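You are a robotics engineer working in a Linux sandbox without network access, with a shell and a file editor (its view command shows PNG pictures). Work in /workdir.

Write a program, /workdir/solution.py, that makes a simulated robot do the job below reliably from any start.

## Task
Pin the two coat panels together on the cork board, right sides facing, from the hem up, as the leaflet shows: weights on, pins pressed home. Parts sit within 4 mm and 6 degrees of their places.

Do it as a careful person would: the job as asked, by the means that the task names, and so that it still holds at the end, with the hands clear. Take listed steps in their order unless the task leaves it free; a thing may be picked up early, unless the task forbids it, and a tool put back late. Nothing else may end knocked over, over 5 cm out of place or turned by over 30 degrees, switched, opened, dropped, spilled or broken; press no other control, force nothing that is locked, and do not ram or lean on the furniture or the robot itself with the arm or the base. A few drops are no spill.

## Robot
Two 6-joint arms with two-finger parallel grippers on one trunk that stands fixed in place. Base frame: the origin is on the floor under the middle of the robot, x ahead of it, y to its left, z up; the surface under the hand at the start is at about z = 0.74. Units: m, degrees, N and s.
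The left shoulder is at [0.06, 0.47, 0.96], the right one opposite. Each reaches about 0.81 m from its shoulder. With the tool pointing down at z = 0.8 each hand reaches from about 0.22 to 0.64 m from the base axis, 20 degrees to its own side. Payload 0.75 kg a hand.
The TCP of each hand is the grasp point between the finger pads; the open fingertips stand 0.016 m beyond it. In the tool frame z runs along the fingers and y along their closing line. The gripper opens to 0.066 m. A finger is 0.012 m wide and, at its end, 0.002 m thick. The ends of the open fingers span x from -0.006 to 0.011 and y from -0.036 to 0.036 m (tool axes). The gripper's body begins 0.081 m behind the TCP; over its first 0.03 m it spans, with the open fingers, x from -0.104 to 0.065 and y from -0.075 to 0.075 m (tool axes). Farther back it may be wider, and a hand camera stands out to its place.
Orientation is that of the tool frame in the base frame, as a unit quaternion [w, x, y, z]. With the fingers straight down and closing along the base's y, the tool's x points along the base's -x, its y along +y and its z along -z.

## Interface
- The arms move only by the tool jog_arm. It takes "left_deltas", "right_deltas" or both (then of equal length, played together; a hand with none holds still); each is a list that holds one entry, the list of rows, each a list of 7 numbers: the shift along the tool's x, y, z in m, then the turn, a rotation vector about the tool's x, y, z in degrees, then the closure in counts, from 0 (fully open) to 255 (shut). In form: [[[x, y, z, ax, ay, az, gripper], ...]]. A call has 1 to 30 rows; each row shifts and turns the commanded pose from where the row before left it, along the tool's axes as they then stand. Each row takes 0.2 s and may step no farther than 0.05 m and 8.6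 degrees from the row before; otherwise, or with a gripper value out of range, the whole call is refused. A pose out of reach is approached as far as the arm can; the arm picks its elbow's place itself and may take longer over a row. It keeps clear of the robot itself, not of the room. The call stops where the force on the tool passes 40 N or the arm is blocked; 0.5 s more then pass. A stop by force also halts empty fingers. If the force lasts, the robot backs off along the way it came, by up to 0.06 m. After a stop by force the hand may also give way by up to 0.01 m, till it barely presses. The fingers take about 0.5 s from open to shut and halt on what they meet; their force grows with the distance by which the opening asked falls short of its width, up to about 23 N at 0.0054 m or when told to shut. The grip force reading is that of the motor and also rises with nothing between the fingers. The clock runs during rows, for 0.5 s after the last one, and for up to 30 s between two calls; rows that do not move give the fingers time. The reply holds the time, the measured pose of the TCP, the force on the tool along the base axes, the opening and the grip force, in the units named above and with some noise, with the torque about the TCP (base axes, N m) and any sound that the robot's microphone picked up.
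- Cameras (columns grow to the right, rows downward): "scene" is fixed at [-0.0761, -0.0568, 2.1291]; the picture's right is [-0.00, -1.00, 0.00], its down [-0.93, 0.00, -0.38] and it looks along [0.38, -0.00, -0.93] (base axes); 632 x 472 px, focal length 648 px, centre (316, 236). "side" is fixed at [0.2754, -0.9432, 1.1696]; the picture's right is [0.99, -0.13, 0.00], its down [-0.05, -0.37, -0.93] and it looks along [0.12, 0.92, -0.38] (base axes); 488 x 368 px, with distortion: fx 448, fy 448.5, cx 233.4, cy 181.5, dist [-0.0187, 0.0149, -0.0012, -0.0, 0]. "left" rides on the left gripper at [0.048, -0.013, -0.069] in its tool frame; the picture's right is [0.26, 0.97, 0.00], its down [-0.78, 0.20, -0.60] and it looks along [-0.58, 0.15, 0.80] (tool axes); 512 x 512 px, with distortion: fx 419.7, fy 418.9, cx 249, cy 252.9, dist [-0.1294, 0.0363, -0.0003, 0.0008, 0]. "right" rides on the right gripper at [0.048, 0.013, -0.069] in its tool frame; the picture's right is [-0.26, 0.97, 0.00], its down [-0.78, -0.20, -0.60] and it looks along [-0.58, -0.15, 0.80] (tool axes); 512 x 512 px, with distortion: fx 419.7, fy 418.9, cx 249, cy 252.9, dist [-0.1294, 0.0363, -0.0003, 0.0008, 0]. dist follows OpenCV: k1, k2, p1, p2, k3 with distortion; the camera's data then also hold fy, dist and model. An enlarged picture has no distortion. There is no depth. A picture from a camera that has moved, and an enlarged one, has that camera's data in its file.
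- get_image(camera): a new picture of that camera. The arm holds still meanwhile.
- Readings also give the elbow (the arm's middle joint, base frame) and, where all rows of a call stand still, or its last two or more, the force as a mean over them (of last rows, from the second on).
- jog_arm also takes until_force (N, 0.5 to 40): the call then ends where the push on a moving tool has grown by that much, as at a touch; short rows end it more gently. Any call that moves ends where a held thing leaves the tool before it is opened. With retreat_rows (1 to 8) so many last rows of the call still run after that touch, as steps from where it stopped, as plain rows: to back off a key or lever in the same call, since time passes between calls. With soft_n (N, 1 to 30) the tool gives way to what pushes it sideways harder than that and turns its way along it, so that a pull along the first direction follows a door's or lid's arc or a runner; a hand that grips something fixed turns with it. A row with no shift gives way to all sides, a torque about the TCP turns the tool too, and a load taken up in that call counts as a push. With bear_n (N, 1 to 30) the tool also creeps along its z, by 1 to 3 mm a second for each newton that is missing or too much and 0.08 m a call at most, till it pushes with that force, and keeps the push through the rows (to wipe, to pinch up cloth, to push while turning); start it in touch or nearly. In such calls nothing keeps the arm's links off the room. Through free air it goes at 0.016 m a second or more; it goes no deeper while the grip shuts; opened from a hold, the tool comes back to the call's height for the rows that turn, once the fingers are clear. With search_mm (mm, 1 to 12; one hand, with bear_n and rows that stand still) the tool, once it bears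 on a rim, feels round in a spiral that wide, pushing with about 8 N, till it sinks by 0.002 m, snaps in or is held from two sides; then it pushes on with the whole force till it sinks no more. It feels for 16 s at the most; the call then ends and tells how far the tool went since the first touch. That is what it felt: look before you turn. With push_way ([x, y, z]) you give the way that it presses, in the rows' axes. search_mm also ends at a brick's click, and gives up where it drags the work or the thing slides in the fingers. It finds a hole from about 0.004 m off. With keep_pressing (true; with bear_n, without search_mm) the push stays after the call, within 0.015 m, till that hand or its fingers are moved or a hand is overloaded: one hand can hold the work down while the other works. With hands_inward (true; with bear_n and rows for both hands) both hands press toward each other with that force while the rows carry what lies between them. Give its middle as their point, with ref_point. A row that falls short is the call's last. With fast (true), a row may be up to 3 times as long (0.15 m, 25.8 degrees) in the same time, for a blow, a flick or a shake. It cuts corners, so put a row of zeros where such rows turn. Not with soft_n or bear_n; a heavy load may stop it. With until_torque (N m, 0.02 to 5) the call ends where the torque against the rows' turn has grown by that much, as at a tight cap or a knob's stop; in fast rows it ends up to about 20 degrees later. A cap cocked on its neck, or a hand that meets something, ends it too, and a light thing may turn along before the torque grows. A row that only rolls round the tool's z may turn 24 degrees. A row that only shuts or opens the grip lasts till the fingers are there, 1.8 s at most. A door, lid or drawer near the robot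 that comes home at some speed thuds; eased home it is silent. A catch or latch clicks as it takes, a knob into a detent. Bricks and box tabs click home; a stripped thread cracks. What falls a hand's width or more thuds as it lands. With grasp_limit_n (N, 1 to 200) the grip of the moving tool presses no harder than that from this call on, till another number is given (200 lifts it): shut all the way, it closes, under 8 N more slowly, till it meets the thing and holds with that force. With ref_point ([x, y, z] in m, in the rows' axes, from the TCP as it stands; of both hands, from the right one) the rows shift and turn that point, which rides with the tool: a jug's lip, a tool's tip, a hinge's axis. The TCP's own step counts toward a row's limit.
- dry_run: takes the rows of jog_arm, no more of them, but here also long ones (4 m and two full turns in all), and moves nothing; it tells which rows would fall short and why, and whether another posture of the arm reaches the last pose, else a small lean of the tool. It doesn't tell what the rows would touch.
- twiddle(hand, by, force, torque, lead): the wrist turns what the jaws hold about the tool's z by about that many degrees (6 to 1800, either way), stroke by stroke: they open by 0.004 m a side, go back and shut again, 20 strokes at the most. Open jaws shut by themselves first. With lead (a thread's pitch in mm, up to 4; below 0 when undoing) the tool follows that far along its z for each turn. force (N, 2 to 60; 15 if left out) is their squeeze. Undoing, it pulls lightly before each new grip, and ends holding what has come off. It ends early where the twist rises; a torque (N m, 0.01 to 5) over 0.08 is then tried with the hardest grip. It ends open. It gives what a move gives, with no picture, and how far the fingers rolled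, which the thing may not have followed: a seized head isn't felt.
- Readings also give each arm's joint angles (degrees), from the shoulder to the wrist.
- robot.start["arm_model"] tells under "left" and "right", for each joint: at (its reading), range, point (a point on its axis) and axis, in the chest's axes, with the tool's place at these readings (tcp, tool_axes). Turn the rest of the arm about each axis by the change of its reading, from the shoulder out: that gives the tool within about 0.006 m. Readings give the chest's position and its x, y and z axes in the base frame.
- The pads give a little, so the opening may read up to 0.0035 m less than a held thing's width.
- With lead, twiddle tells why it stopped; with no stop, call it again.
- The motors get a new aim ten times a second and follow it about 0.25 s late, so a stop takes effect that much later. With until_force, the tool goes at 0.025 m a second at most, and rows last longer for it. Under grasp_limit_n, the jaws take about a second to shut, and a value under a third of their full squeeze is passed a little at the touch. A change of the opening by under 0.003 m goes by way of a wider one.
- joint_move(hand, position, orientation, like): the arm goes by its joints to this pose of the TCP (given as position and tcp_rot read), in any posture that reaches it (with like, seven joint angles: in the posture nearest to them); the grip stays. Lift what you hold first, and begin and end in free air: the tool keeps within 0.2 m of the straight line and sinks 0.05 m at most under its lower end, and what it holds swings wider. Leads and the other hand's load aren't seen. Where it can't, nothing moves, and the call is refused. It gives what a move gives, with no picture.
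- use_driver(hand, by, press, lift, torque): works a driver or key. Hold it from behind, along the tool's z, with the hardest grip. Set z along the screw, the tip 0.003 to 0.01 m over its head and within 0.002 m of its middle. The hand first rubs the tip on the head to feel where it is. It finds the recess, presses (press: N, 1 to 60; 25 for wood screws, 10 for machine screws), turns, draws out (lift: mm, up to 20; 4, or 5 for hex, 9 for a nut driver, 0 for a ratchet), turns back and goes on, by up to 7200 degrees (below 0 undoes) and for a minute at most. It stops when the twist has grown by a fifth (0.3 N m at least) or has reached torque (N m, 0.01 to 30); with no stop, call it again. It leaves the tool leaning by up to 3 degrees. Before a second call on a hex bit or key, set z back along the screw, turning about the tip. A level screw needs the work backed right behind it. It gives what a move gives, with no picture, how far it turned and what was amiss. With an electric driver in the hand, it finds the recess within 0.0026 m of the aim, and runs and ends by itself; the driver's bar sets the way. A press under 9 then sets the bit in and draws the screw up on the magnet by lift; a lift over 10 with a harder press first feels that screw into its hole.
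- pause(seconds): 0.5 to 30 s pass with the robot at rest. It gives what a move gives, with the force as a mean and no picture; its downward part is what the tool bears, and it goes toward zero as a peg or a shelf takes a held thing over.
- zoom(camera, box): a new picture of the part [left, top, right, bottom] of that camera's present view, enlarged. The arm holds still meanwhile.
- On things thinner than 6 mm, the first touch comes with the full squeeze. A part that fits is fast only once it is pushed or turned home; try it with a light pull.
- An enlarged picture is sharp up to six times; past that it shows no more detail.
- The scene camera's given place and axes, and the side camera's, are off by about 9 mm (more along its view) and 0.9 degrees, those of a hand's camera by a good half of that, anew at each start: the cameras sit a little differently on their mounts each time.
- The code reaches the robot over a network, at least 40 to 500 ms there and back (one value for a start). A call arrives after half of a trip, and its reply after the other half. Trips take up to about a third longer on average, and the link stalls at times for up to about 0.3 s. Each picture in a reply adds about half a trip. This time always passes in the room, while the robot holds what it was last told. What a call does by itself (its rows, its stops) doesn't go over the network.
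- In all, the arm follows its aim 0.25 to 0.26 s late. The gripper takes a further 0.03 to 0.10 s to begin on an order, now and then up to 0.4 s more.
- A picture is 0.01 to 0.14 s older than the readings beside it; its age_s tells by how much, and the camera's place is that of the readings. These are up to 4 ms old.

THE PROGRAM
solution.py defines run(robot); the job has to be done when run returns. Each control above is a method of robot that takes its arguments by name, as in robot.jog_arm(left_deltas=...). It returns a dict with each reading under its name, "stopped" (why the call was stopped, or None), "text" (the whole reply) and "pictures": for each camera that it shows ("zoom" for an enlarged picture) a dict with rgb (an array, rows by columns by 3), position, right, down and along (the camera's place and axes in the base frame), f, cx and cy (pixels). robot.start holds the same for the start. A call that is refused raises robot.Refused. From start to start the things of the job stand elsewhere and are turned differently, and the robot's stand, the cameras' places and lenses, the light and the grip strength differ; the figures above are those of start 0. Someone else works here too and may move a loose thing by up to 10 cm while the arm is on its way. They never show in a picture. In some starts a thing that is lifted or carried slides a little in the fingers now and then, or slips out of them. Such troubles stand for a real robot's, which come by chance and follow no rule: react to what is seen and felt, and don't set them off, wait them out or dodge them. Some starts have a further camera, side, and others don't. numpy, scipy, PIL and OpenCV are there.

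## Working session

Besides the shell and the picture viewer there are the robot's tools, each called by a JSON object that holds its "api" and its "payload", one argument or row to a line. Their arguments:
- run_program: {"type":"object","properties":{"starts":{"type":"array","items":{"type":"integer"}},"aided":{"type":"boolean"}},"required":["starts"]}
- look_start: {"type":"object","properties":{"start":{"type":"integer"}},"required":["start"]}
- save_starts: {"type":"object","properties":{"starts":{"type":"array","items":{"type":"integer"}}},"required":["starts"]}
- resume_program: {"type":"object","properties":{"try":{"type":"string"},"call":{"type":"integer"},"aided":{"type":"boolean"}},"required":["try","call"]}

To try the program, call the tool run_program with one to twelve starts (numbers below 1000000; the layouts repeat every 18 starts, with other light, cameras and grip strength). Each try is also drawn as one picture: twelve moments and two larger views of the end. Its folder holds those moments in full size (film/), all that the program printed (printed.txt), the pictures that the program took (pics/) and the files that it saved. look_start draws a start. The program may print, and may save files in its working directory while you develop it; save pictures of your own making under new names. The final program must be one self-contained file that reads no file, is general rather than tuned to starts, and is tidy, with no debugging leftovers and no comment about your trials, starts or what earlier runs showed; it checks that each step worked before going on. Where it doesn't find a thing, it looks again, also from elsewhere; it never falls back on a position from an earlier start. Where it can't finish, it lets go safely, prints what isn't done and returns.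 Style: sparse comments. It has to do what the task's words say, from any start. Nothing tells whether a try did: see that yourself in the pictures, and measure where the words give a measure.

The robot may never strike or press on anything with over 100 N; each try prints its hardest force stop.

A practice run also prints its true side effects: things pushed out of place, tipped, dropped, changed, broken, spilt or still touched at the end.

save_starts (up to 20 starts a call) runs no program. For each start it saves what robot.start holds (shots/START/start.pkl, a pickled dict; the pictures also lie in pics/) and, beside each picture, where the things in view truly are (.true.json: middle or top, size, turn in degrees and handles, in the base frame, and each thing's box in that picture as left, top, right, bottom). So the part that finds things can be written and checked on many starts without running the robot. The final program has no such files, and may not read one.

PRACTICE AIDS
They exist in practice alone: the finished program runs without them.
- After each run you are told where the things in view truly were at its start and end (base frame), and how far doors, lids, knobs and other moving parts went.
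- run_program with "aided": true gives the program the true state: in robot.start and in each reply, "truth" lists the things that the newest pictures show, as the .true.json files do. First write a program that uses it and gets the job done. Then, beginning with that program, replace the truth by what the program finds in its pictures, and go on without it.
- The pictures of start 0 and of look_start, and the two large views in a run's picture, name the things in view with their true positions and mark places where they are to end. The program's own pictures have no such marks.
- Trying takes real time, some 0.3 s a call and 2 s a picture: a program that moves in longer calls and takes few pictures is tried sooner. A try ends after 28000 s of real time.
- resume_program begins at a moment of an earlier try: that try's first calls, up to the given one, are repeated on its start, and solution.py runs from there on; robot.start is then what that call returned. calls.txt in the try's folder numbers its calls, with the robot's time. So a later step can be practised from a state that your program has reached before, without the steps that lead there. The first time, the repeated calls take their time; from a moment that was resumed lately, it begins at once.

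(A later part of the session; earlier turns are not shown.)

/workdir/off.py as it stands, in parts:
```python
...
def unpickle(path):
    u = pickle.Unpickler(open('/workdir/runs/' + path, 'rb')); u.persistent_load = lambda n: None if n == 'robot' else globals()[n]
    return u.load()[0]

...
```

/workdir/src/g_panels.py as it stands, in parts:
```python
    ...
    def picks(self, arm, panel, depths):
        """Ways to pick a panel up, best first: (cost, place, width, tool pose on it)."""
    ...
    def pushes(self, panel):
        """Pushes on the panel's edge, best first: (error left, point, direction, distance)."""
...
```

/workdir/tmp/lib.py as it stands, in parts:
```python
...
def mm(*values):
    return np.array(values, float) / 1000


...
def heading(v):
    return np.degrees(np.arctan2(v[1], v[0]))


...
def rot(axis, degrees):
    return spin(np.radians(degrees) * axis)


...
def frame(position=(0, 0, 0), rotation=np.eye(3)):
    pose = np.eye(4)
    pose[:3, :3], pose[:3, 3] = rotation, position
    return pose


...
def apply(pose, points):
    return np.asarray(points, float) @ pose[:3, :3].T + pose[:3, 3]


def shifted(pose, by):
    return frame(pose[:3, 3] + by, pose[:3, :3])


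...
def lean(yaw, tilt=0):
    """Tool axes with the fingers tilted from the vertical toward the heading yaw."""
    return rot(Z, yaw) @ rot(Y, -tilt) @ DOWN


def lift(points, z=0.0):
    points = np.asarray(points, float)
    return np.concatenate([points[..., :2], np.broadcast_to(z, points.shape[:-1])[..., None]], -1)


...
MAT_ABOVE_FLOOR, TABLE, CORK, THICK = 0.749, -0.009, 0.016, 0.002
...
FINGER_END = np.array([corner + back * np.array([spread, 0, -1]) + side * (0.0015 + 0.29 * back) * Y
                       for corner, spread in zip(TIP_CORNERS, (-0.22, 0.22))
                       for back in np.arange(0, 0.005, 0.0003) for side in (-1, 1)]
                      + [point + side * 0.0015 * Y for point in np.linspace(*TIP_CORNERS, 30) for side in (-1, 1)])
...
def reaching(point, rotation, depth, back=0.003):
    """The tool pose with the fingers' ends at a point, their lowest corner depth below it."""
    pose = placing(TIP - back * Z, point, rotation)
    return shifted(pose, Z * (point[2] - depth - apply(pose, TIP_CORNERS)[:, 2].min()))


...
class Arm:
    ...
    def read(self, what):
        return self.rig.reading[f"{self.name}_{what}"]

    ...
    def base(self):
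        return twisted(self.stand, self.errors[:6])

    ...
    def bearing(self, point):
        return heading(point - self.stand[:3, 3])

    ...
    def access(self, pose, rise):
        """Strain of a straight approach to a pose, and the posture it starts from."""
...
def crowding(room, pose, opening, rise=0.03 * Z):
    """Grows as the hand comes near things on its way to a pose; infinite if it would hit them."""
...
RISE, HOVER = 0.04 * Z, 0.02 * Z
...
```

{"api": "run_program", "payload": {
  "starts": [163,164,165,166,167,168,169,170,174,177]
}}

```text
start 163: the program ran to its end; ended at 1756 s after 840 calls; force stops 0; side effects: none; picture: runs/063_start163/film.png
truly, at the start (base frame, m): trial side panel middle [0.543, 0.276, 0.764], turned -90.0 degrees; trial front panel middle [0.543, -0.129, 0.764], turned 90.0 degrees; brass cloth weight middle [0.504, 0.384, 0.765], turned 87.0 degrees; brass cloth weight middle [0.642, 0.473, 0.765], turned -106.0 degrees; push pin middle [0.407, -0.273, 0.768], turned 72.0 degrees; push pin middle [0.464, -0.363, 0.754], turned -92.0 degrees; push pin middle [0.48, -0.253, 0.768], turned -90.0 degrees; push pin middle [0.478, -0.334, 0.754], turned -19.0 degrees; push pin middle [0.53, -0.253, 0.768], turned -90.0 degrees; push pin middle [0.574, -0.368, 0.754], turned 61.0 degrees; push pin middle [0.576, -0.282, 0.769], turned 73.0 degrees; push pin middle [0.655, -0.368, 0.754], turned 104.0 degrees; push pin middle [0.667, -0.263, 0.754], turned -91.0 degrees; pinning board middle [0.54, 0.06, 0.761], turned -90.0 degrees; seam kit board middle [0.54, 0.06, 0.752], turned -90.0 degrees
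truly, at the end (base frame, m): trial side panel middle [0.541, 0.062, 0.766], turned -90.0 degrees; trial front panel middle [0.541, 0.033, 0.768], turned -90.0 degrees; brass cloth weight middle [0.422, 0.087, 0.783], turned 51.0 degrees; brass cloth weight middle [0.485, 0.078, 0.783], turned -146.0 degrees; push pin middle [0.531, 0.029, 0.772], turned -39.0 degrees; push pin middle [0.502, 0.024, 0.772], turned 175.0 degrees; push pin middle [0.442, 0.014, 0.772], turned -50.0 degrees; push pin middle [0.472, 0.019, 0.772], turned 170.0 degrees; push pin middle [0.412, 0.01, 0.772], turned -54.0 degrees; push pin middle [0.62, 0.03, 0.772], turned -12.0 degrees; push pin middle [0.591, 0.033, 0.773], turned -6.0 degrees; push pin middle [0.561, 0.033, 0.772], turned 135.0 degrees; push pin middle [0.65, 0.034, 0.772], turned -46.0 degrees
Setback: the pin slipped.
Setback: the white pin was stuck in the block.
Setback: the right arm was stopped.
Setback: the right arm does not follow its aim.
The panels are pinned together.

start 164: the program ran to its end; ended at 1410 s after 655 calls; force stops 0; side effects: none; picture: runs/063_start164/film.png
truly, at the start (base frame, m): trial side panel middle [0.443, 0.226, 0.764], turned -90.0 degrees; trial front panel middle [0.443, -0.179, 0.764], turned 90.0 degrees; brass cloth weight middle [0.277, 0.347, 0.765], turned -121.0 degrees; brass cloth weight middle [0.488, 0.335, 0.765], turned 14.0 degrees; push pin middle [0.265, -0.297, 0.754], turned -143.0 degrees; push pin middle [0.277, -0.396, 0.754], turned -15.0 degrees; push pin middle [0.345, -0.26, 0.754], turned 96.0 degrees; push pin middle [0.434, -0.402, 0.754], turned 159.0 degrees; push pin middle [0.426, -0.276, 0.754], turned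 -99.0 degrees; push pin middle [0.489, -0.388, 0.755], turned -18.0 degrees; push pin middle [0.481, -0.252, 0.754], turned 114.0 degrees; push pin middle [0.517, -0.381, 0.754], turned -147.0 degrees; push pin middle [0.564, -0.312, 0.754], turned -144.0 degrees; pinning board middle [0.44, 0.01, 0.761], turned -90.0 degrees; seam kit board middle [0.44, 0.01, 0.752], turned -90.0 degrees; seam leaflet middle [0.756, 0.073, 0.873], turned -91.0 degrees
truly, at the end (base frame, m): trial side panel middle [0.444, 0.012, 0.766], turned -90.0 degrees; trial front panel middle [0.444, -0.017, 0.768], turned -90.0 degrees; brass cloth weight middle [0.389, 0.026, 0.783], turned -142.0 degrees; brass cloth weight middle [0.327, 0.035, 0.783], turned -28.0 degrees; push pin middle [0.316, -0.041, 0.772], turned 172.0 degrees; push pin middle [0.494, -0.017, 0.772], turned 172.0 degrees; push pin middle [0.345, -0.036, 0.772], turned 136.0 degrees; push pin middle [0.405, -0.026, 0.772], turned 139.0 degrees; push pin middle [0.435, -0.021, 0.772], turned 169.0 degrees; push pin middle [0.375, -0.031, 0.772], turned 168.0 degrees; push pin middle [0.464, -0.017, 0.773], turned 138.0 degrees; push pin middle [0.524, -0.019, 0.772], turned 126.0 degrees; push pin middle [0.554, -0.015, 0.772], turned 170.0 degrees
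The panels are pinned together.

start 165: the program ran to its end; ended at 621 s after 310 calls; force stops 0; side effects: none; picture: runs/063_start165/film.png
truly, at the start (base frame, m): trial side panel middle [0.543, 0.226, 0.764], turned -90.0 degrees; trial front panel middle [0.543, -0.179, 0.764], turned 90.0 degrees; brass cloth weight middle [0.495, 0.41, 0.765], turned -112.0 degrees; brass cloth weight middle [0.568, 0.44, 0.765], turned 150.0 degrees; push pin middle [0.459, -0.273, 0.754], turned -109.0 degrees; push pin middle [0.455, -0.348, 0.768], turned -90.0 degrees; push pin middle [0.505, -0.252, 0.754], turned -113.0 degrees; push pin middle [0.526, -0.361, 0.768], turned -107.0 degrees; push pin middle [0.555, -0.266, 0.754], turned -137.0 degrees; push pin middle [0.555, -0.348, 0.768], turned -90.0 degrees; push pin middle [0.58, -0.303, 0.768], turned -90.0 degrees; push pin middle [0.678, -0.4, 0.754], turned -138.0 degrees; push pin middle [0.598, -0.248, 0.754], turned 92.0 degrees; seam kit board middle [0.54, 0.01, 0.752], turned -90.0 degrees; pinning board middle [0.54, 0.01, 0.761], turned -90.0 degrees
truly, at the end (base frame, m): trial side panel middle [0.547, 0.006, 0.766], turned -90.0 degrees; trial front panel middle [0.542, -0.023, 0.768], turned -90.0 degrees; brass cloth weight middle [0.495, 0.41, 0.765], turned -112.0 degrees; brass cloth weight middle [0.568, 0.44, 0.765], turned 150.0 degrees; push pin middle [0.459, -0.273, 0.754], turned -109.0 degrees; push pin middle [0.455, -0.348, 0.768], turned -90.0 degrees; push pin middle [0.504, -0.252, 0.754], turned -113.0 degrees; push pin middle [0.525, -0.362, 0.768], turned -107.0 degrees; push pin middle [0.555, -0.266, 0.754], turned -137.0 degrees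; push pin middle [0.555, -0.348, 0.768], turned -90.0 degrees; push pin middle [0.58, -0.303, 0.768], turned -90.0 degrees; push pin middle [0.678, -0.4, 0.754], turned -138.0 degrees; push pin middle [0.598, -0.248, 0.754], turned 92.0 degrees
Setback: the narrow panel does not come to its place.
Setback: the narrow panel does not come to its place.
Setback: the narrow panel does not come to its place.
Setback: the narrow panel does not come to its place.
Setback: the narrow panel does not come to its place.
Setback: the narrow panel does not come to its place.
Setback: the narrow panel does not come to its place.
Setback: the narrow panel does not come to its place.
Setback: the narrow panel does not come to its place.
Not done: lay the narrow panel, set weight 1, set weight 2, set pin 1, set pin 2, set pin 3, set pin 4, set pin 5, set pin 6, set pin 7, set pin 8, set pin 9, look the work over, check weight 1, check weight 2.

start 166: the program ran to its end; ended at 1270 s after 609 calls; force stops 0; side effects: none; picture: runs/063_start166/film.png
truly, at the start (base frame, m): trial side panel middle [0.443, 0.176, 0.764], turned -90.0 degrees; trial front panel middle [0.443, -0.229, 0.764], turned 90.0 degrees; brass cloth weight middle [0.326, 0.38, 0.765], turned -171.0 degrees; brass cloth weight middle [0.514, 0.362, 0.765], turned -71.0 degrees; push pin middle [0.3, -0.337, 0.755], turned 174.0 degrees; push pin middle [0.349, -0.489, 0.745], turned 56.0 degrees; push pin middle [0.367, -0.319, 0.755], turned -115.0 degrees; push pin middle [0.423, -0.446, 0.755], turned 52.0 degrees; push pin middle [0.406, -0.3, 0.755], turned 154.0 degrees; push pin middle [0.471, -0.441, 0.755], turned -33.0 degrees; push pin middle [0.513, -0.306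, 0.755], turned -25.0 degrees; push pin middle [0.508, -0.456, 0.755], turned -172.0 degrees; push pin middle [0.557, -0.367, 0.754], turned 2.0 degrees; pinning board middle [0.44, -0.04, 0.761], turned -90.0 degrees; seam kit board middle [0.44, -0.04, 0.752], turned -90.0 degrees
truly, at the end (base frame, m): trial side panel middle [0.442, -0.039, 0.766], turned -90.0 degrees; trial front panel middle [0.442, -0.068, 0.768], turned -90.0 degrees; brass cloth weight middle [0.389, -0.024, 0.783], turned -95.0 degrees; brass cloth weight middle [0.323, -0.015, 0.783], turned -123.0 degrees; push pin middle [0.432, -0.072, 0.772], turned 167.0 degrees; push pin middle [0.402, -0.077, 0.772], turned -135.0 degrees; push pin middle [0.492, -0.068, 0.772], turned 161.0 degrees; push pin middle [0.343, -0.086, 0.772], turned 142.0 degrees; push pin middle [0.313, -0.091, 0.772], turned 141.0 degrees; push pin middle [0.373, -0.082, 0.772], turned 108.0 degrees; push pin middle [0.462, -0.068, 0.772], turned 163.0 degrees; push pin middle [0.521, -0.07, 0.772], turned 150.0 degrees; push pin middle [0.551, -0.067, 0.773], turned 134.0 degrees
Setback: there is no way to set the white pin.
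The panels are pinned together.

start 167: the program ran to its end; ended at 1561 s after 748 calls; force stops 0; side effects: none; picture: runs/063_start167/film.png
truly, at the start (base frame, m): trial side panel middle [0.543, 0.226, 0.764], turned -90.0 degrees; trial front panel middle [0.543, -0.179, 0.764], turned 90.0 degrees; brass cloth weight middle [0.451, 0.337, 0.765], turned 60.0 degrees; brass cloth weight middle [0.623, 0.464, 0.761], turned -56.0 degrees; push pin middle [0.463, -0.241, 0.754], turned 39.0 degrees; push pin middle [0.412, -0.386, 0.754], turned 172.0 degrees; push pin middle [0.493, -0.277, 0.754], turned -108.0 degrees; push pin middle [0.486, -0.386, 0.754], turned -23.0 degrees; push pin middle [0.53, -0.303, 0.768], turned -90.0 degrees; push pin middle [0.591, -0.405, 0.754], turned -34.0 degrees; push pin middle [0.634, -0.288, 0.769], turned 117.0 degrees; push pin middle [0.659, -0.407, 0.754], turned -26.0 degrees; push pin middle [0.667, -0.249, 0.754], turned -166.0 degrees; pinning board middle [0.54, 0.01, 0.761], turned -90.0 degrees; seam kit board middle [0.54, 0.01, 0.752], turned -90.0 degrees
truly, at the end (base frame, m): trial side panel middle [0.54, 0.006, 0.766], turned -91.0 degrees; trial front panel middle [0.539, -0.022, 0.768], turned -91.0 degrees; brass cloth weight middle [0.421, 0.035, 0.783], turned 24.0 degrees; brass cloth weight middle [0.485, 0.022, 0.783], turned 159.0 degrees; push pin middle [0.529, -0.026, 0.772], turned 104.0 degrees; push pin middle [0.588, -0.023, 0.772], turned 107.0 degrees; push pin middle [0.618, -0.026, 0.773], turned 116.0 degrees; push pin middle [0.469, -0.035, 0.773], turned -135.0 degrees; push pin middle [0.41, -0.043, 0.772], turned -60.0 degrees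; push pin middle [0.499, -0.03, 0.772], turned -42.0 degrees; push pin middle [0.559, -0.023, 0.772], turned -12.0 degrees; push pin middle [0.439, -0.039, 0.772], turned 167.0 degrees; push pin middle [0.648, -0.023, 0.772], turned -165.0 degrees
Setback: the white pin was stuck in the block.
Setback: the white pin is not where it was.
The panels are pinned together.

start 168: the program ran to its end; ended at 1156 s after 553 calls; force stops 0; side effects: none; picture: runs/063_start168/film.png
truly, at the start (base frame, m): trial side panel middle [0.493, 0.176, 0.764], turned -90.0 degrees; trial front panel middle [0.493, -0.229, 0.764], turned 90.0 degrees; brass cloth weight middle [0.426, 0.389, 0.765], turned 63.0 degrees; brass cloth weight middle [0.594, 0.317, 0.765], turned 24.0 degrees; push pin middle [0.352, -0.372, 0.755], turned -5.0 degrees; push pin middle [0.386, -0.463, 0.754], turned 32.0 degrees; push pin middle [0.43, -0.353, 0.768], turned -90.0 degrees; push pin middle [0.453, -0.432, 0.754], turned 0.0 degrees; push pin middle [0.48, -0.353, 0.768], turned -90.0 degrees; push pin middle [0.505, -0.398, 0.768], turned -90.0 degrees; push pin middle [0.53, -0.353, 0.768], turned -90.0 degrees; push pin middle [0.606, -0.458, 0.754], turned -107.0 degrees; push pin middle [0.61, -0.315, 0.754], turned -44.0 degrees; seam kit board middle [0.49, -0.04, 0.752], turned -90.0 degrees; pinning board middle [0.49, -0.04, 0.761], turned -90.0 degrees
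truly, at the end (base frame, m): trial side panel middle [0.494, -0.039, 0.766], turned -90.0 degrees; trial front panel middle [0.494, -0.067, 0.768], turned -90.0 degrees; brass cloth weight middle [0.377, -0.016, 0.783], turned 18.0 degrees; brass cloth weight middle [0.441, -0.024, 0.783], turned -16.0 degrees; push pin middle [0.604, -0.065, 0.772], turned 141.0 degrees; push pin middle [0.425, -0.082, 0.772], turned 114.0 degrees; push pin middle [0.544, -0.067, 0.772], turned 72.0 degrees; push pin middle [0.514, -0.067, 0.773], turned 79.0 degrees; push pin middle [0.366, -0.091, 0.772], turned -142.0 degrees; push pin middle [0.396, -0.086, 0.772], turned -39.0 degrees; push pin middle [0.455, -0.077, 0.772], turned -46.0 degrees; push pin middle [0.574, -0.069, 0.773], turned 155.0 degrees; push pin middle [0.485, -0.071, 0.772], turned 171.0 degrees
Setback: the brass weight slipped.
The panels are pinned together.

start 169: the program ran to its end; ended at 1207 s after 605 calls; force stops 0; side effects: none; picture: runs/063_start169/film.png
truly, at the start (base frame, m): trial side panel middle [0.443, 0.276, 0.764], turned -90.0 degrees; trial front panel middle [0.443, -0.129, 0.764], turned 90.0 degrees; brass cloth weight middle [0.394, 0.472, 0.765], turned 33.0 degrees; brass cloth weight middle [0.559, 0.413, 0.765], turned -83.0 degrees; push pin middle [0.304, -0.202, 0.754], turned -95.0 degrees; push pin middle [0.269, -0.284, 0.754], turned -48.0 degrees; push pin middle [0.364, -0.215, 0.754], turned -128.0 degrees; push pin middle [0.392, -0.341, 0.754], turned 105.0 degrees; push pin middle [0.43, -0.253, 0.768], turned -90.0 degrees; push pin middle [0.457, -0.376, 0.754], turned 95.0 degrees; push pin middle [0.48, -0.253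, 0.768], turned -90.0 degrees; push pin middle [0.516, -0.341, 0.754], turned 76.0 degrees; push pin middle [0.567, -0.261, 0.754], turned 90.0 degrees; seam kit board middle [0.44, 0.06, 0.752], turned -90.0 degrees; pinning board middle [0.44, 0.06, 0.761], turned -90.0 degrees
truly, at the end (base frame, m): trial side panel middle [0.443, 0.061, 0.766], turned -90.0 degrees; trial front panel middle [0.443, 0.032, 0.768], turned -90.0 degrees; brass cloth weight middle [0.388, 0.077, 0.783], turned -14.0 degrees; brass cloth weight middle [0.325, 0.086, 0.783], turned -152.0 degrees; push pin middle [0.433, 0.028, 0.772], turned 169.0 degrees; push pin middle [0.522, 0.03, 0.772], turned 155.0 degrees; push pin middle [0.403, 0.023, 0.772], turned 168.0 degrees; push pin middle [0.492, 0.032, 0.772], turned -103.0 degrees; push pin middle [0.314, 0.009, 0.772], turned -55.0 degrees; push pin middle [0.373, 0.018, 0.772], turned 141.0 degrees; push pin middle [0.344, 0.013, 0.772], turned -52.0 degrees; push pin middle [0.463, 0.032, 0.772], turned -11.0 degrees; push pin middle [0.552, 0.034, 0.772], turned 169.0 degrees
Setback: the white pin is not where it was.
The panels are pinned together.

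start 170: the program ran to its end; ended at 1067 s after 522 calls; force stops 0; side effects: none; picture: runs/063_start170/film.png
truly, at the start (base frame, m): trial side panel middle [0.493, 0.226, 0.764], turned -90.0 degrees; trial front panel middle [0.493, -0.179, 0.764], turned 90.0 degrees; brass cloth weight middle [0.401, 0.347, 0.765], turned 125.0 degrees; brass cloth weight middle [0.513, 0.385, 0.765], turned 86.0 degrees; push pin middle [0.333, -0.3, 0.754], turned -126.0 degrees; push pin middle [0.404, -0.428, 0.754], turned 109.0 degrees; push pin middle [0.405, -0.271, 0.754], turned -98.0 degrees; push pin middle [0.451, -0.449, 0.745], turned 141.0 degrees; push pin middle [0.446, -0.266, 0.754], turned -120.0 degrees; push pin middle [0.509, -0.42, 0.754], turned -126.0 degrees; push pin middle [0.509, -0.26, 0.755], turned -169.0 degrees; push pin middle [0.545, -0.41, 0.754], turned 146.0 degrees; push pin middle [0.634, -0.278, 0.754], turned -39.0 degrees; seam kit board middle [0.49, 0.01, 0.752], turned -90.0 degrees; pinning board middle [0.49, 0.01, 0.761], turned -90.0 degrees
truly, at the end (base frame, m): trial side panel middle [0.493, 0.011, 0.766], turned -90.0 degrees; trial front panel middle [0.493, -0.017, 0.768], turned -90.0 degrees; brass cloth weight middle [0.44, 0.026, 0.783], turned -165.0 degrees; brass cloth weight middle [0.375, 0.037, 0.783], turned 41.0 degrees; push pin middle [0.603, -0.016, 0.772], turned 165.0 degrees; push pin middle [0.394, -0.036, 0.772], turned 139.0 degrees; push pin middle [0.543, -0.017, 0.772], turned -140.0 degrees; push pin middle [0.513, -0.017, 0.772], turned 27.0 degrees; push pin middle [0.365, -0.04, 0.772], turned 156.0 degrees; push pin middle [0.454, -0.026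, 0.773], turned 167.0 degrees; push pin middle [0.424, -0.031, 0.772], turned 170.0 degrees; push pin middle [0.573, -0.019, 0.773], turned 76.0 degrees; push pin middle [0.484, -0.021, 0.772], turned 172.0 degrees
The panels are pinned together.

start 174: the program ran to its end; ended at 1506 s after 687 calls; force stops 0; side effects: none; picture: runs/063_start174/film.png
truly, at the start (base frame, m): trial side panel middle [0.443, 0.176, 0.764], turned -90.0 degrees; trial front panel middle [0.443, -0.229, 0.764], turned 90.0 degrees; brass cloth weight middle [0.369, 0.411, 0.762], turned -138.0 degrees; brass cloth weight middle [0.479, 0.418, 0.76], turned 115.0 degrees; push pin middle [0.301, -0.339, 0.754], turned 5.0 degrees; push pin middle [0.366, -0.44, 0.755], turned 6.0 degrees; push pin middle [0.389, -0.324, 0.754], turned -89.0 degrees; push pin middle [0.426, -0.38, 0.769], turned -116.0 degrees; push pin middle [0.45, -0.286, 0.754], turned 96.0 degrees; push pin middle [0.455, -0.398, 0.768], turned -90.0 degrees; push pin middle [0.569, -0.286, 0.754], turned -123.0 degrees; push pin middle [0.55, -0.452, 0.754], turned 63.0 degrees; push pin middle [0.61, -0.319, 0.755], turned 25.0 degrees; pinning board middle [0.44, -0.04, 0.761], turned -90.0 degrees; seam kit board middle [0.44, -0.04, 0.752], turned -90.0 degrees
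truly, at the end (base frame, m): trial side panel middle [0.443, -0.04, 0.766], turned -90.0 degrees; trial front panel middle [0.443, -0.069, 0.768], turned -90.0 degrees; brass cloth weight middle [0.388, -0.024, 0.783], turned 79.0 degrees; brass cloth weight middle [0.326, -0.017, 0.783], turned -9.0 degrees; push pin middle [0.552, -0.067, 0.772], turned 172.0 degrees; push pin middle [0.344, -0.087, 0.772], turned 168.0 degrees; push pin middle [0.522, -0.071, 0.773], turned -172.0 degrees; push pin middle [0.493, -0.069, 0.772], turned 129.0 degrees; push pin middle [0.314, -0.092, 0.772], turned 141.0 degrees; push pin middle [0.374, -0.082, 0.773], turned -158.0 degrees; push pin middle [0.403, -0.078, 0.773], turned 168.0 degrees; push pin middle [0.463, -0.069, 0.773], turned 93.0 degrees; push pin middle [0.433, -0.072, 0.772], turned 138.0 degrees
Setback: the weight is not on its ring.
Setback: the white pin was stuck in the block.
The panels are pinned together.

start 177: the program ran to its end; ended at 1553 s after 760 calls; force stops 0; side effects: none; picture: runs/063_start177/film.png
truly, at the start (base frame, m): trial side panel middle [0.443, 0.126, 0.764], turned -90.0 degrees; trial front panel middle [0.443, -0.279, 0.764], turned 90.0 degrees; brass cloth weight middle [0.358, 0.28, 0.765], turned 141.0 degrees; brass cloth weight middle [0.54, 0.251, 0.765], turned 17.0 degrees; push pin middle [0.316, -0.347, 0.755], turned 59.0 degrees; push pin middle [0.355, -0.448, 0.768], turned -90.0 degrees; push pin middle [0.38, -0.403, 0.768], turned -90.0 degrees; push pin middle [0.422, -0.479, 0.755], turned 92.0 degrees; push pin middle [0.415, -0.355, 0.755], turned -40.0 degrees; push pin middle [0.455, -0.448, 0.768], turned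 -90.0 degrees; push pin middle [0.573, -0.405, 0.755], turned 66.0 degrees; push pin middle [0.565, -0.445, 0.755], turned -126.0 degrees; push pin middle [0.68, -0.36, 0.746], turned -1.0 degrees; pinning board middle [0.44, -0.09, 0.761], turned -90.0 degrees; seam kit board middle [0.44, -0.09, 0.752], turned -90.0 degrees
truly, at the end (base frame, m): trial side panel middle [0.441, -0.09, 0.766], turned -90.0 degrees; trial front panel middle [0.441, -0.119, 0.768], turned -90.0 degrees; brass cloth weight middle [0.386, -0.074, 0.783], turned 113.0 degrees; brass cloth weight middle [0.323, -0.065, 0.783], turned -11.0 degrees; push pin middle [0.312, -0.142, 0.772], turned 139.0 degrees; push pin middle [0.402, -0.128, 0.773], turned 88.0 degrees; push pin middle [0.372, -0.133, 0.773], turned 92.0 degrees; push pin middle [0.431, -0.123, 0.772], turned 171.0 degrees; push pin middle [0.342, -0.137, 0.772], turned -158.0 degrees; push pin middle [0.461, -0.119, 0.773], turned 137.0 degrees; push pin middle [0.491, -0.119, 0.772], turned 80.0 degrees; push pin middle [0.551, -0.117, 0.772], turned 48.0 degrees
Setback: there is no way to set the white pin.
Setback: the right hand missed the red pin.
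Setback: the right hand missed the red pin.
Setback: the white pin slipped.
The panels are pinned together.
```

```bash
cd /workdir; python3 tmp/t12.py 063 | tr -s ' ' & python3 tmp/t13.py 063_start165 | tr -s ' ' > tmp/o0; wait; cat tmp/o0
```

```text
063_start163 mat [532.5 67.9 749. ] [0. 0. 0.5] board [-0.4 0.8 16. ] [ 0. -0. 0.1] panels [-3.6 -0.3 0. ] [ 0. -0. -0.1] [0.1 0.7 0. ] [-0. -0. 0.1]
063_start164 mat [440.2 18.7 749. ] [ 0. 0. -0.1] board [ 1.3 0.9 16. ] [0. 0. 0.3] panels [ 0.8 -0.3 0. ] [0. 0. 0.2] [-0.2 0.5 0. ] [ 0. 0. -0.]
063_start165 mat [525.9 5.4 749. ] [0. 0. 0.5] board [-0. -4.2 16. ] [ 0. -0. -0.3] panels [-0.3 -0.5 -0. ] [0. 0. 0.1] [0.6 0.5 0. ] [-0. -0. -0.5]
063_start166 mat [431.9 -55.8 749. ] [ 0. 0. -0.2] board [-0.8 -0.1 16. ] [ 0. -0. -0.] panels [-0.3 -0. -0. ] [-0. 0. 0.1] [ 0.2 0.6 -0. ] [ 0. 0. -0.1]
063_start167 mat [538.2 -0.7 749. ] [ 0. 0. -0.4] board [-2.1 -3.4 16. ] [ 0. -0. -0.8] panels [0.7 0.2 0. ] [ 0. -0. -0.] [ 1.2 0.2 -0. ] [0. 0. 0.1]
063_start168 mat [494.5 -43.7 749. ] [ 0. 0. -0.7] board [ 1.5 0.3 16. ] [-0. 0. 0.2] panels [0.2 0.5 0. ] [-0. 0. 0.1] [-0.2 0.7 0. ] [0. 0. 0.]
063_start169 mat [435.6 59.8 749. ] [ 0. 0. -0.9] board [-0.2 0.1 16. ] [-0. -0. 0.1] panels [-0.4 -0.3 0. ] [-0. -0. 0.] [0.4 0.8 0. ] [-0. -0. 0.1]
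063_start170 mat [476.3 18.1 749. ] [0. 0. 0.6] board [ 0.6 0.6 16. ] [ 0. -0. 0.1] panels [-1.3 -0.6 0. ] [ 0. -0. 0.1] [0. 0.1 0. ] [ 0. -0. 0.1]
063_start174 mat [444.2 -36.5 749. ] [0. 0. 0.3] board [ 0.3 -0.5 16. ] [ 0. -0. -0.] panels [-1.2 -0.7 0. ] [ 0. -0. 0.1] [ 0.5 0.1 -0. ] [-0. 0. 0.1]
063_start177 mat [434. -78.5 749. ] [ 0. 0. -0.2] board [-1.7 -0.8 16. ] [-0. -0. 0.] panels [ 0.7 -0. 0. ] [-0. 0. 0.1] [-0.1 0.9 0. ] [ 0. 0. -0.]
35 74.8 s 2 board [ -0.72 -31.59] -8.1 - w [ 0.61 -1.91] -0.6 (0.60)
56 113.2 s 2 board [ -0.58 -31.92] -8.3 - w [ 0.52 -1.75] -0.5 (0.56)
79 153.9 s 2 board [-0.57 0.04] -0.0 - w [0.1 0.51] 0.0 (0.54)
88 171.3 s 2 board [-0.6 -0.06] -0.0 - w [-0.07 -0.22] 0.0 (0.91)
126 246.5 s 2 board [-1.04 0.05] -0.1 n [-0.41 6.13] 1.2 (0.88) w [0.63 0.04] 0.1 (1.00)
135 263.1 s 2 board [-1.07 -0.04] -0.1 n [1.3 0.09] -0.1 (0.90) w [1.06 0.39] 0.1 (1.00)
145 280.8 s 2 board [-1.07 -0.1 ] -0.1 n [ 1.26 -0.2 ] -0.1 (0.94) w [1. 0.34] 0.2 (1.00)
158 302.6 s 2 board [-1.14 -0.15] -0.1 n [-0.26 -0.23] 0.1 (0.91) w [1.19 0.42] 0.1 (1.00)
166 317.6 s 2 board [-1.14 -0.16] -0.1 n [-0.28 -0.36] 0.1 (0.96) w [1.05 0.34] 0.2 (0.98)
175 334.1 s 2 board [-0.14 -4.21] -0.3 - w [0.33 0.32] 0.4 (0.45)
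188 362.1 s 2 board [-0.08 -4.19] -0.3 n [-0.28 0.38] -0.1 (0.80) w [3.58 7.02] 2.1 (1.00)
198 380.3 s 2 board [-0.15 -4.34] -0.3 n [-0.33 -0.44] 0.1 (0.80) w [0.6 0.52] -0.6 (0.88)
201 382.6 s 13 board [-0.07 -4.25] -0.3 n [-0.29 -0.5 ] 0.1 (0.83) w [0.6 0.49] -0.5 (0.82)
216 418.5 s 13 board [-0.08 -4.26] -0.3 n [-0.26 -0.48] 0.1 (0.81) w [0.61 0.5 ] -0.5 (0.82)
230 453.4 s 78 board [-0.07 -4.25] -0.3 n [-0.29 -0.49] 0.1 (0.82) w [0.61 0.5 ] -0.5 (0.82)
```

View /workdir/tmp/m.png

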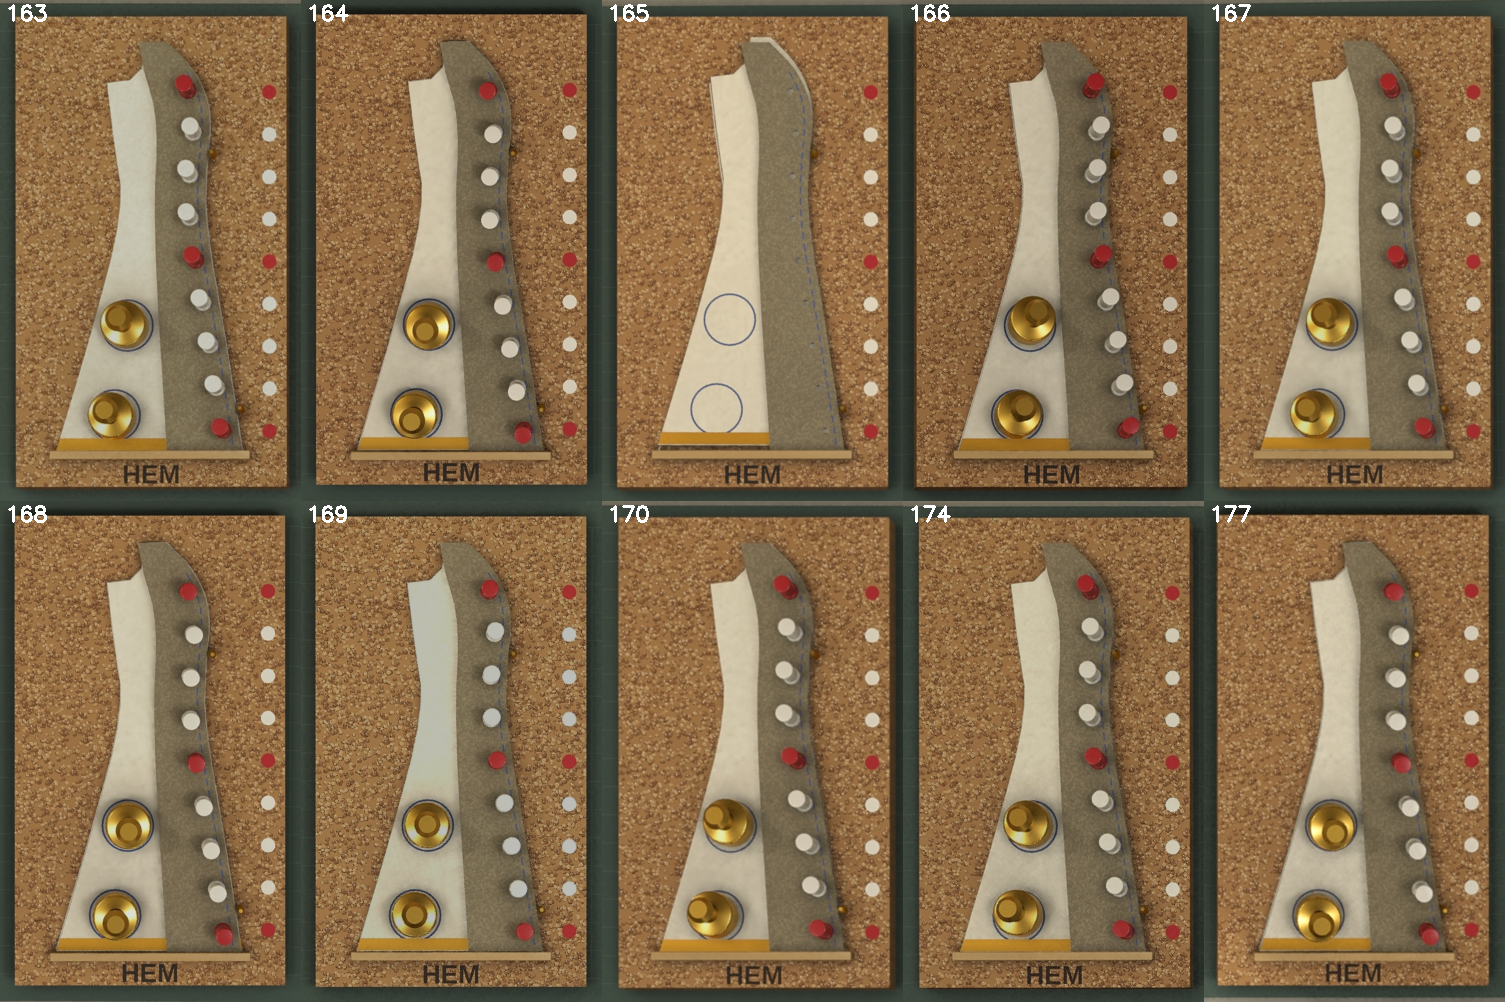

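```bash
cd /workdir && cat > tmp/t15.py <<'EOF'
exec(open('/workdir/off.py').read())
job = unpickle('060_start111/step5.pkl'); print(job.right.stand[:3, 3], job.right.base[:3, 3], job.left.base[:3, 3])
job.board = frame(mm(0, -4.2, 16), rot(Z, -.3))
job.narrow.pose = job.board @ frame(mm(-.3, -.5, 3)); panel = job.wide
panel.pose = job.board @ frame(mm(4.2, .3, 1), rot(Z, -.2))
room = job.room(panel); P = job.pushes(panel); print(len(P))
for left, point, way, distance, normal in P[:80]:
    if left > .97: break
    best = []
    for arm, tilt, turn in product(job.arms, (0, 25, 40, 50), (-30, 0, 30)):
        pose = reaching(point, lean(arm.bearing(point) + turn, tilt), THICK / 2)
        toe = apply(pose, FINGER_END) - point
        low, high = (min(toe[toe[:, 2] < height], key=normal.dot) for height in (0, THICK / 2))
        pose = shifted(pose, -lift(low + high) / 2)
        start, end = shifted(pose, -0.005 * way), shifted(pose, distance * way)
        a = max(arm.access(p, RISE)[0] for p in (start, end))
        if np.isfinite(a): best.append(max(crowding(room, p, 0) for p in (start, end)))
    if left < .8 or min(best, default=np.inf) < 9 and np.random.rand() < .3: print(round(left, 2), (point[:2] * 1000).round(), round(heading(way)), round(distance * 1000, 1), len(best), round(min(best, default=np.nan), 1))
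print([len(job.picks(a, panel, mm(1))) for a in job.arms])
EOF
python3 tmp/t15.py | head -48; sed -n '160,202p' runs/063_start165/calls.txt | xargs | cut -c1-1200
```

```text
[-0.47 -0.47  0.21] [-0.48 -0.48  0.21] [-0.48  0.46  0.21]
298
0.07 [123.  19.] 175 5.2 0 nan
0.26 [123.  19.] -148 4.6 0 nan
0.44 [123.  19.] 146 6.2 0 nan
0.49 [123.  19.] -122 4.7 0 nan
0.73 [123.  19.] 131 5.9 0 nan
0.74 [-8. 25.] -129 3.4 15 0.1
0.76 [-14.  27.] -130 3.5 15 0.1
0.76 [16. 20.] -118 3.0 13 0.1
0.76 [10. 21.] -120 3.1 13 0.1
0.76 [ 4. 23.] -122 3.1 13 0.1
0.77 [-2. 24.] -124 3.1 15 0.1
0.77 [-19.  29.] -131 3.5 15 0.1
0.79 [-25.  30.] -131 3.5 15 0.1
0.79 [141. -26.] 116 5.0 0 nan
0.84 [-42.  35.] -132 3.5 15 0.1
0.85 [16. 20.] -107 2.5 13 0.1
0.85 [45. 16.] -98 2.7 7 0.1
0.86 [-48.  37.] -132 3.5 16 0.1
0.87 [-54.  39.] -132 3.5 18 0.1
0.88 [-122.  -65.] 119 3.9 21 3.3
0.88 [-44. -53.] 126 2.6 16 3.3
0.91 [75. 20.] -86 2.7 4 0.1
0.91 [63. 18.] -88 2.5 6 0.1
0.91 [-42.  35.] -123 2.5 15 0.1
[0, 0]
160 306.5 s joint_move 161 309.2 s jog_arm 162 311.0 s jog_arm 163 312.2 s jog_arm 164 314.5 s jog_arm 165 317.4 s joint_move 166 317.6 s zoom 167 317.8 s zoom 168 321.4 s joint_move 169 324.0 s jog_arm 170 325.8 s jog_arm 171 327.5 s jog_arm 172 328.7 s jog_arm 173 330.9 s jog_arm 174 334.0 s joint_move 175 334.1 s zoom 176 334.3 s zoom 177 342.8 s jog_arm 178 345.9 s joint_move 179 347.8 s jog_arm 180 347.9 s get_image 181 350.1 s jog_arm 182 351.5 s jog_arm 183 353.9 s jog_arm 184 354.8 s jog_arm 185 356.2 s jog_arm 186 358.8 s jog_arm 187 362.0 s joint_move 188 362.1 s zoom 189 362.3 s zoom 190 366.1 s joint_move 191 368.3 s jog_arm 192 370.8 s jog_arm 193 372.4 s jog_arm 194 373.6 s jog_arm 195 374.9 s jog_arm 196 377.1 s jog_arm 197 380.2 s joint_move 198 380.3 s zoom 199 380.5 s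 zoom 200 382.5 s jog_arm 201 382.6 s get_image 202 383.2 s zoom
```

```bash
cd /workdir && cmp solution.py tmp/solution_063.py && echo "identical to tested version" && wc -l solution.py && python3 -m py_compile solution.py && echo compiled && python3 tmp/lint.py | grep -v "UNDEFINED top"; echo "--- file access / truth / debug leftovers:"; grep -nE "open\(|pickle|imwrite|imread|np\.save|np\.load|truth|DEBUG|\.json|import os" solution.py; echo "--- comments:"; grep -nE "^\s*#|  # " solution.py | head -80
```

```text
identical to tested version
2375 solution.py
compiled
unused local board_outline {'pose'}
unused local oddness {'level', 'pose'}
2376 lines; long: []
joint 802     def residuals(x):
["# The working frame lies on the mat's middle, x from hem to neck. The board's frame lies on its", "# cork; a panel's frame is the board's once the panel is in place, at half its thickness.", '# stand (shift, turn), joint zeros, camera mount (shift, turn)', '# The printed lines are not quite evenly spaced.', '# As (tilt, height): how it rests on the mat, and how it may be let go to tip over into the first of these.', '# The stages of setting a pin: the height aimed at, the force, and the height that it must get under.', '# Once a panel bears on its stops, pushing only moves the board.', '# It is midway between the fingers, which shows where these are.', '# The needle does not give this way, and so the head wedges the fingers apart.', "# The needle has to find both the panels' holes and the one in the cork."]
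--- file access / truth / debug leftovers:
--- comments:
16:# ---------------------------------------------------------------- geometry
141:# ---------------------------------------------------------------- pictures
267:# ---------------------------------------------------------------- the kit
268:# The working frame lies on the mat's middle, x from hem to neck. The board's frame lies on its
269:# cork; a panel's frame is the board's once the panel is in place, at half its thickness.
329:# ---------------------------------------------------------------- arms
450:    # stand (shift, turn), joint zeros, camera mount (shift, turn)
707:# ---------------------------------------------------------------- seeing
1047:        # The printed lines are not quite evenly spaced.
1086:# ---------------------------------------------------------------- obstacles
1151:# ---------------------------------------------------------------- pins and weights
1166:    # As (tilt, height): how it rests on the mat, and how it may be let go to tip over into the first of these.
1386:# ---------------------------------------------------------------- the job
1392:# The stages of setting a pin: the height aimed at, the force, and the height that it must get under.
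1802:                        # Once a panel bears on its stops, pushing only moves the board.
1909:            # It is midway between the fingers, which shows where these are.
2010:                # The needle does not give this way, and so the head wedges the fingers apart.
2294:        # The needle has to find both the panels' holes and the one in the cork.
```

```bash
cd /workdir && grep -n "def push_panel" -A75 solution.py; grep -n "def move_panel" -A45 solution.py
```

```text
1739:    def push_panel(self, panel, firmness):
1740-        """Nudges a panel toward its seat with the shut fingertips, if there is a push that helps."""
1741-        room, options = self.room(panel), []
1742-        for left, point, way, distance, normal in self.pushes(panel)[:80]:
1743-            if left > 0.7 or options and 10 * left + 0.5 > options[0][0]:
1744-                break
1745-            if panel is self.narrow and self.trips(point - 0.005 * way, point + distance * way):
1746-                continue
1747-            for arm, tilt, turn in product(self.arms, (0, 25, 40, 50), (-30, 0, 30)):
1748-                pose = reaching(point, lean(arm.bearing(point) + turn, tilt), THICK / 2)
1749-                toe = apply(pose, FINGER_END) - point
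1750-                low, high = (min(toe[toe[:, 2] < height], key=normal.dot) for height in (0, THICK / 2))
1751-                pose = shifted(pose, -lift(low + high) / 2)
1752-                start, end = shifted(pose, -0.005 * way), shifted(pose, distance * way)
1753-                cost = 10 * left + ((low - high) @ normal / 0.001) ** 2
1754-                cost += max(arm.access(p, RISE)[0] for p in (start, end))
1755-                if np.isfinite(cost):
1756-                    cost += max(crowding(room, p, 0) for p in (start, end))
1757-                    options = ranked(options + [(cost, arm, start, end, way)])
1758-        if not options:
1759-            return False
1760-        _, arm, start, end, way = options[0]
1761-        self.only(arm)
1762-        arm.grip(0)
1763-        self.approach(arm, start)
1764-        arm.glide(shifted(start, -0.001 * Z), step=0.008, free=False)
1765-        thrust = 0.7 + 2 * bool(self.placed) + firmness
1766-        for _ in range(4):
1767-            arm.glide(end, step=0.003, free=False, force=thrust * way - (2 + 0.7 * firmness) * Z)
1768-            short = (apply(end, TIP) - apply(arm.pose, TIP)) @ way + 0.001 * firmness
1769-            if short < 0.0003:
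1770-                break
1771-            thrust += min(short / 0.002, 0.8)
1772-        arm.glide(shifted(end, 0.006 * Z - 0.004 * way), shifted(end, RISE - 0.004 * way))
1773-        panel.pose = shifted(panel.pose, (end - start)[:3, 3] - 0.005 * way)
1774-        return True
1775-
1776-    def move_panel(self, panel, futile):
1777-        """Makes one move toward the panel's seat, the firmer the more were futile; tells whether there was one."""
1778-        off = self.misplacement(panel)
1779-        far, raised = norm(off).max(), abs(off[:, 2]).max() > 0.0025
1780-        if panel.pose[2, 2] < 0 and not self.placed:
1781-            self.turn_panel(panel)
1782-        elif (raised or far > 0.055) and not self.placed:
1783-            self.carry_panel(panel)
1784-        elif not (futile % 3 == 2 and self.shift_panel(panel) or self.push_panel(panel, min(futile, 3))):
1785-            if far < 0.016 or self.placed:
1786-                return self.shift_panel(panel)
1787-            self.carry_panel(panel)
1788-        return True
1789-
1790-    def arrange(self, panels, tolerances, first_hole=0):
1791-        """Brings panels to their seats, looking after each move; returns how far off their holes remain."""
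1792-        def error(panel):
1793-            return norm(self.misplacement(panel)[first_hole:]).max()
1794-
1795-        futile, leeway = 0, dict.fromkeys(panels, 0)
1796-        for tolerance in tolerances:
1797-            for panel in sorted(panels, key=error, reverse=True):
1798-                if (before := error(panel)) > max(tolerance, leeway[panel]) and self.move_panel(panel, futile):
1799-                    slid = self.check_panels(panels)
1800-                    futile = futile + 1 if error(panel) > max(0.7 * before, before - 0.003) else 0
1801-                    if futile and slid > 0.001:
1802-                        # Once a panel bears on its stops, pushing only moves the board.
1803-                        leeway[panel] = 0.0022
1804-                    break
1805-        return max(map(error, panels))
1806-
1807-    def lies_flat(self, panel):
1808-        """Whether a panel lies flat, not on the rail or a stop, as a hand's camera shows from the side."""
1809-        options = ranked((strain(q) + arm.doubt_at(q) / 0.001 - 8 * abs(arm.pose_at(q)[1, :3] @ arm.gaze), arm, q)
1810-                         for arm in self.arms for q in self.viewpoints(arm, apply(panel.pose, HOLES[3:5])))
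1811-        for _, arm, q in options[:3]:
1812-            self.only(arm)
1813-            arm.grip(FULL_OPENING)
1814-            self.travel(arm, q)
1776:    def move_panel(self, panel, futile):
1777-        """Makes one move toward the panel's seat, the firmer the more were futile; tells whether there was one."""
1778-        off = self.misplacement(panel)
1779-        far, raised = norm(off).max(), abs(off[:, 2]).max() > 0.0025
1780-        if panel.pose[2, 2] < 0 and not self.placed:
1781-            self.turn_panel(panel)
1782-        elif (raised or far > 0.055) and not self.placed:
1783-            self.carry_panel(panel)
1784-        elif not (futile % 3 == 2 and self.shift_panel(panel) or self.push_panel(panel, min(futile, 3))):
1785-            if far < 0.016 or self.placed:
1786-                return self.shift_panel(panel)
1787-            self.carry_panel(panel)
1788-        return True
1789-
1790-    def arrange(self, panels, tolerances, first_hole=0):
1791-        """Brings panels to their seats, looking after each move; returns how far off their holes remain."""
1792-        def error(panel):
1793-            return norm(self.misplacement(panel)[first_hole:]).max()
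1794-
1795-        futile, leeway = 0, dict.fromkeys(panels, 0)
1796-        for tolerance in tolerances:
1797-            for panel in sorted(panels, key=error, reverse=True):
1798-                if (before := error(panel)) > max(tolerance, leeway[panel]) and self.move_panel(panel, futile):
1799-                    slid = self.check_panels(panels)
1800-                    futile = futile + 1 if error(panel) > max(0.7 * before, before - 0.003) else 0
1801-                    if futile and slid > 0.001:
1802-                        # Once a panel bears on its stops, pushing only moves the board.
1803-                        leeway[panel] = 0.0022
1804-                    break
1805-        return max(map(error, panels))
1806-
1807-    def lies_flat(self, panel):
1808-        """Whether a panel lies flat, not on the rail or a stop, as a hand's camera shows from the side."""
1809-        options = ranked((strain(q) + arm.doubt_at(q) / 0.001 - 8 * abs(arm.pose_at(q)[1, :3] @ arm.gaze), arm, q)
1810-                         for arm in self.arms for q in self.viewpoints(arm, apply(panel.pose, HOLES[3:5])))
1811-        for _, arm, q in options[:3]:
1812-            self.only(arm)
1813-            arm.grip(FULL_OPENING)
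1814-            self.travel(arm, q)
1815-            if fix := self.fix(arm, (0.0015, 0.006)):
1816-                sigma = 0.001, 0.0002, 0.004, 0.02, 0.03, 0.001
1817-                pose, share = retrace(fix[:1], panel.outline, panel.pose, sigma, 0.9)
1818-                heights = apply(inv(self.board @ panel.seat) @ pose, HOLES)[:, 2]
1819-                if share > 0.6:
1820-                    return heights.max() < 0.0023
1821-        return True
```

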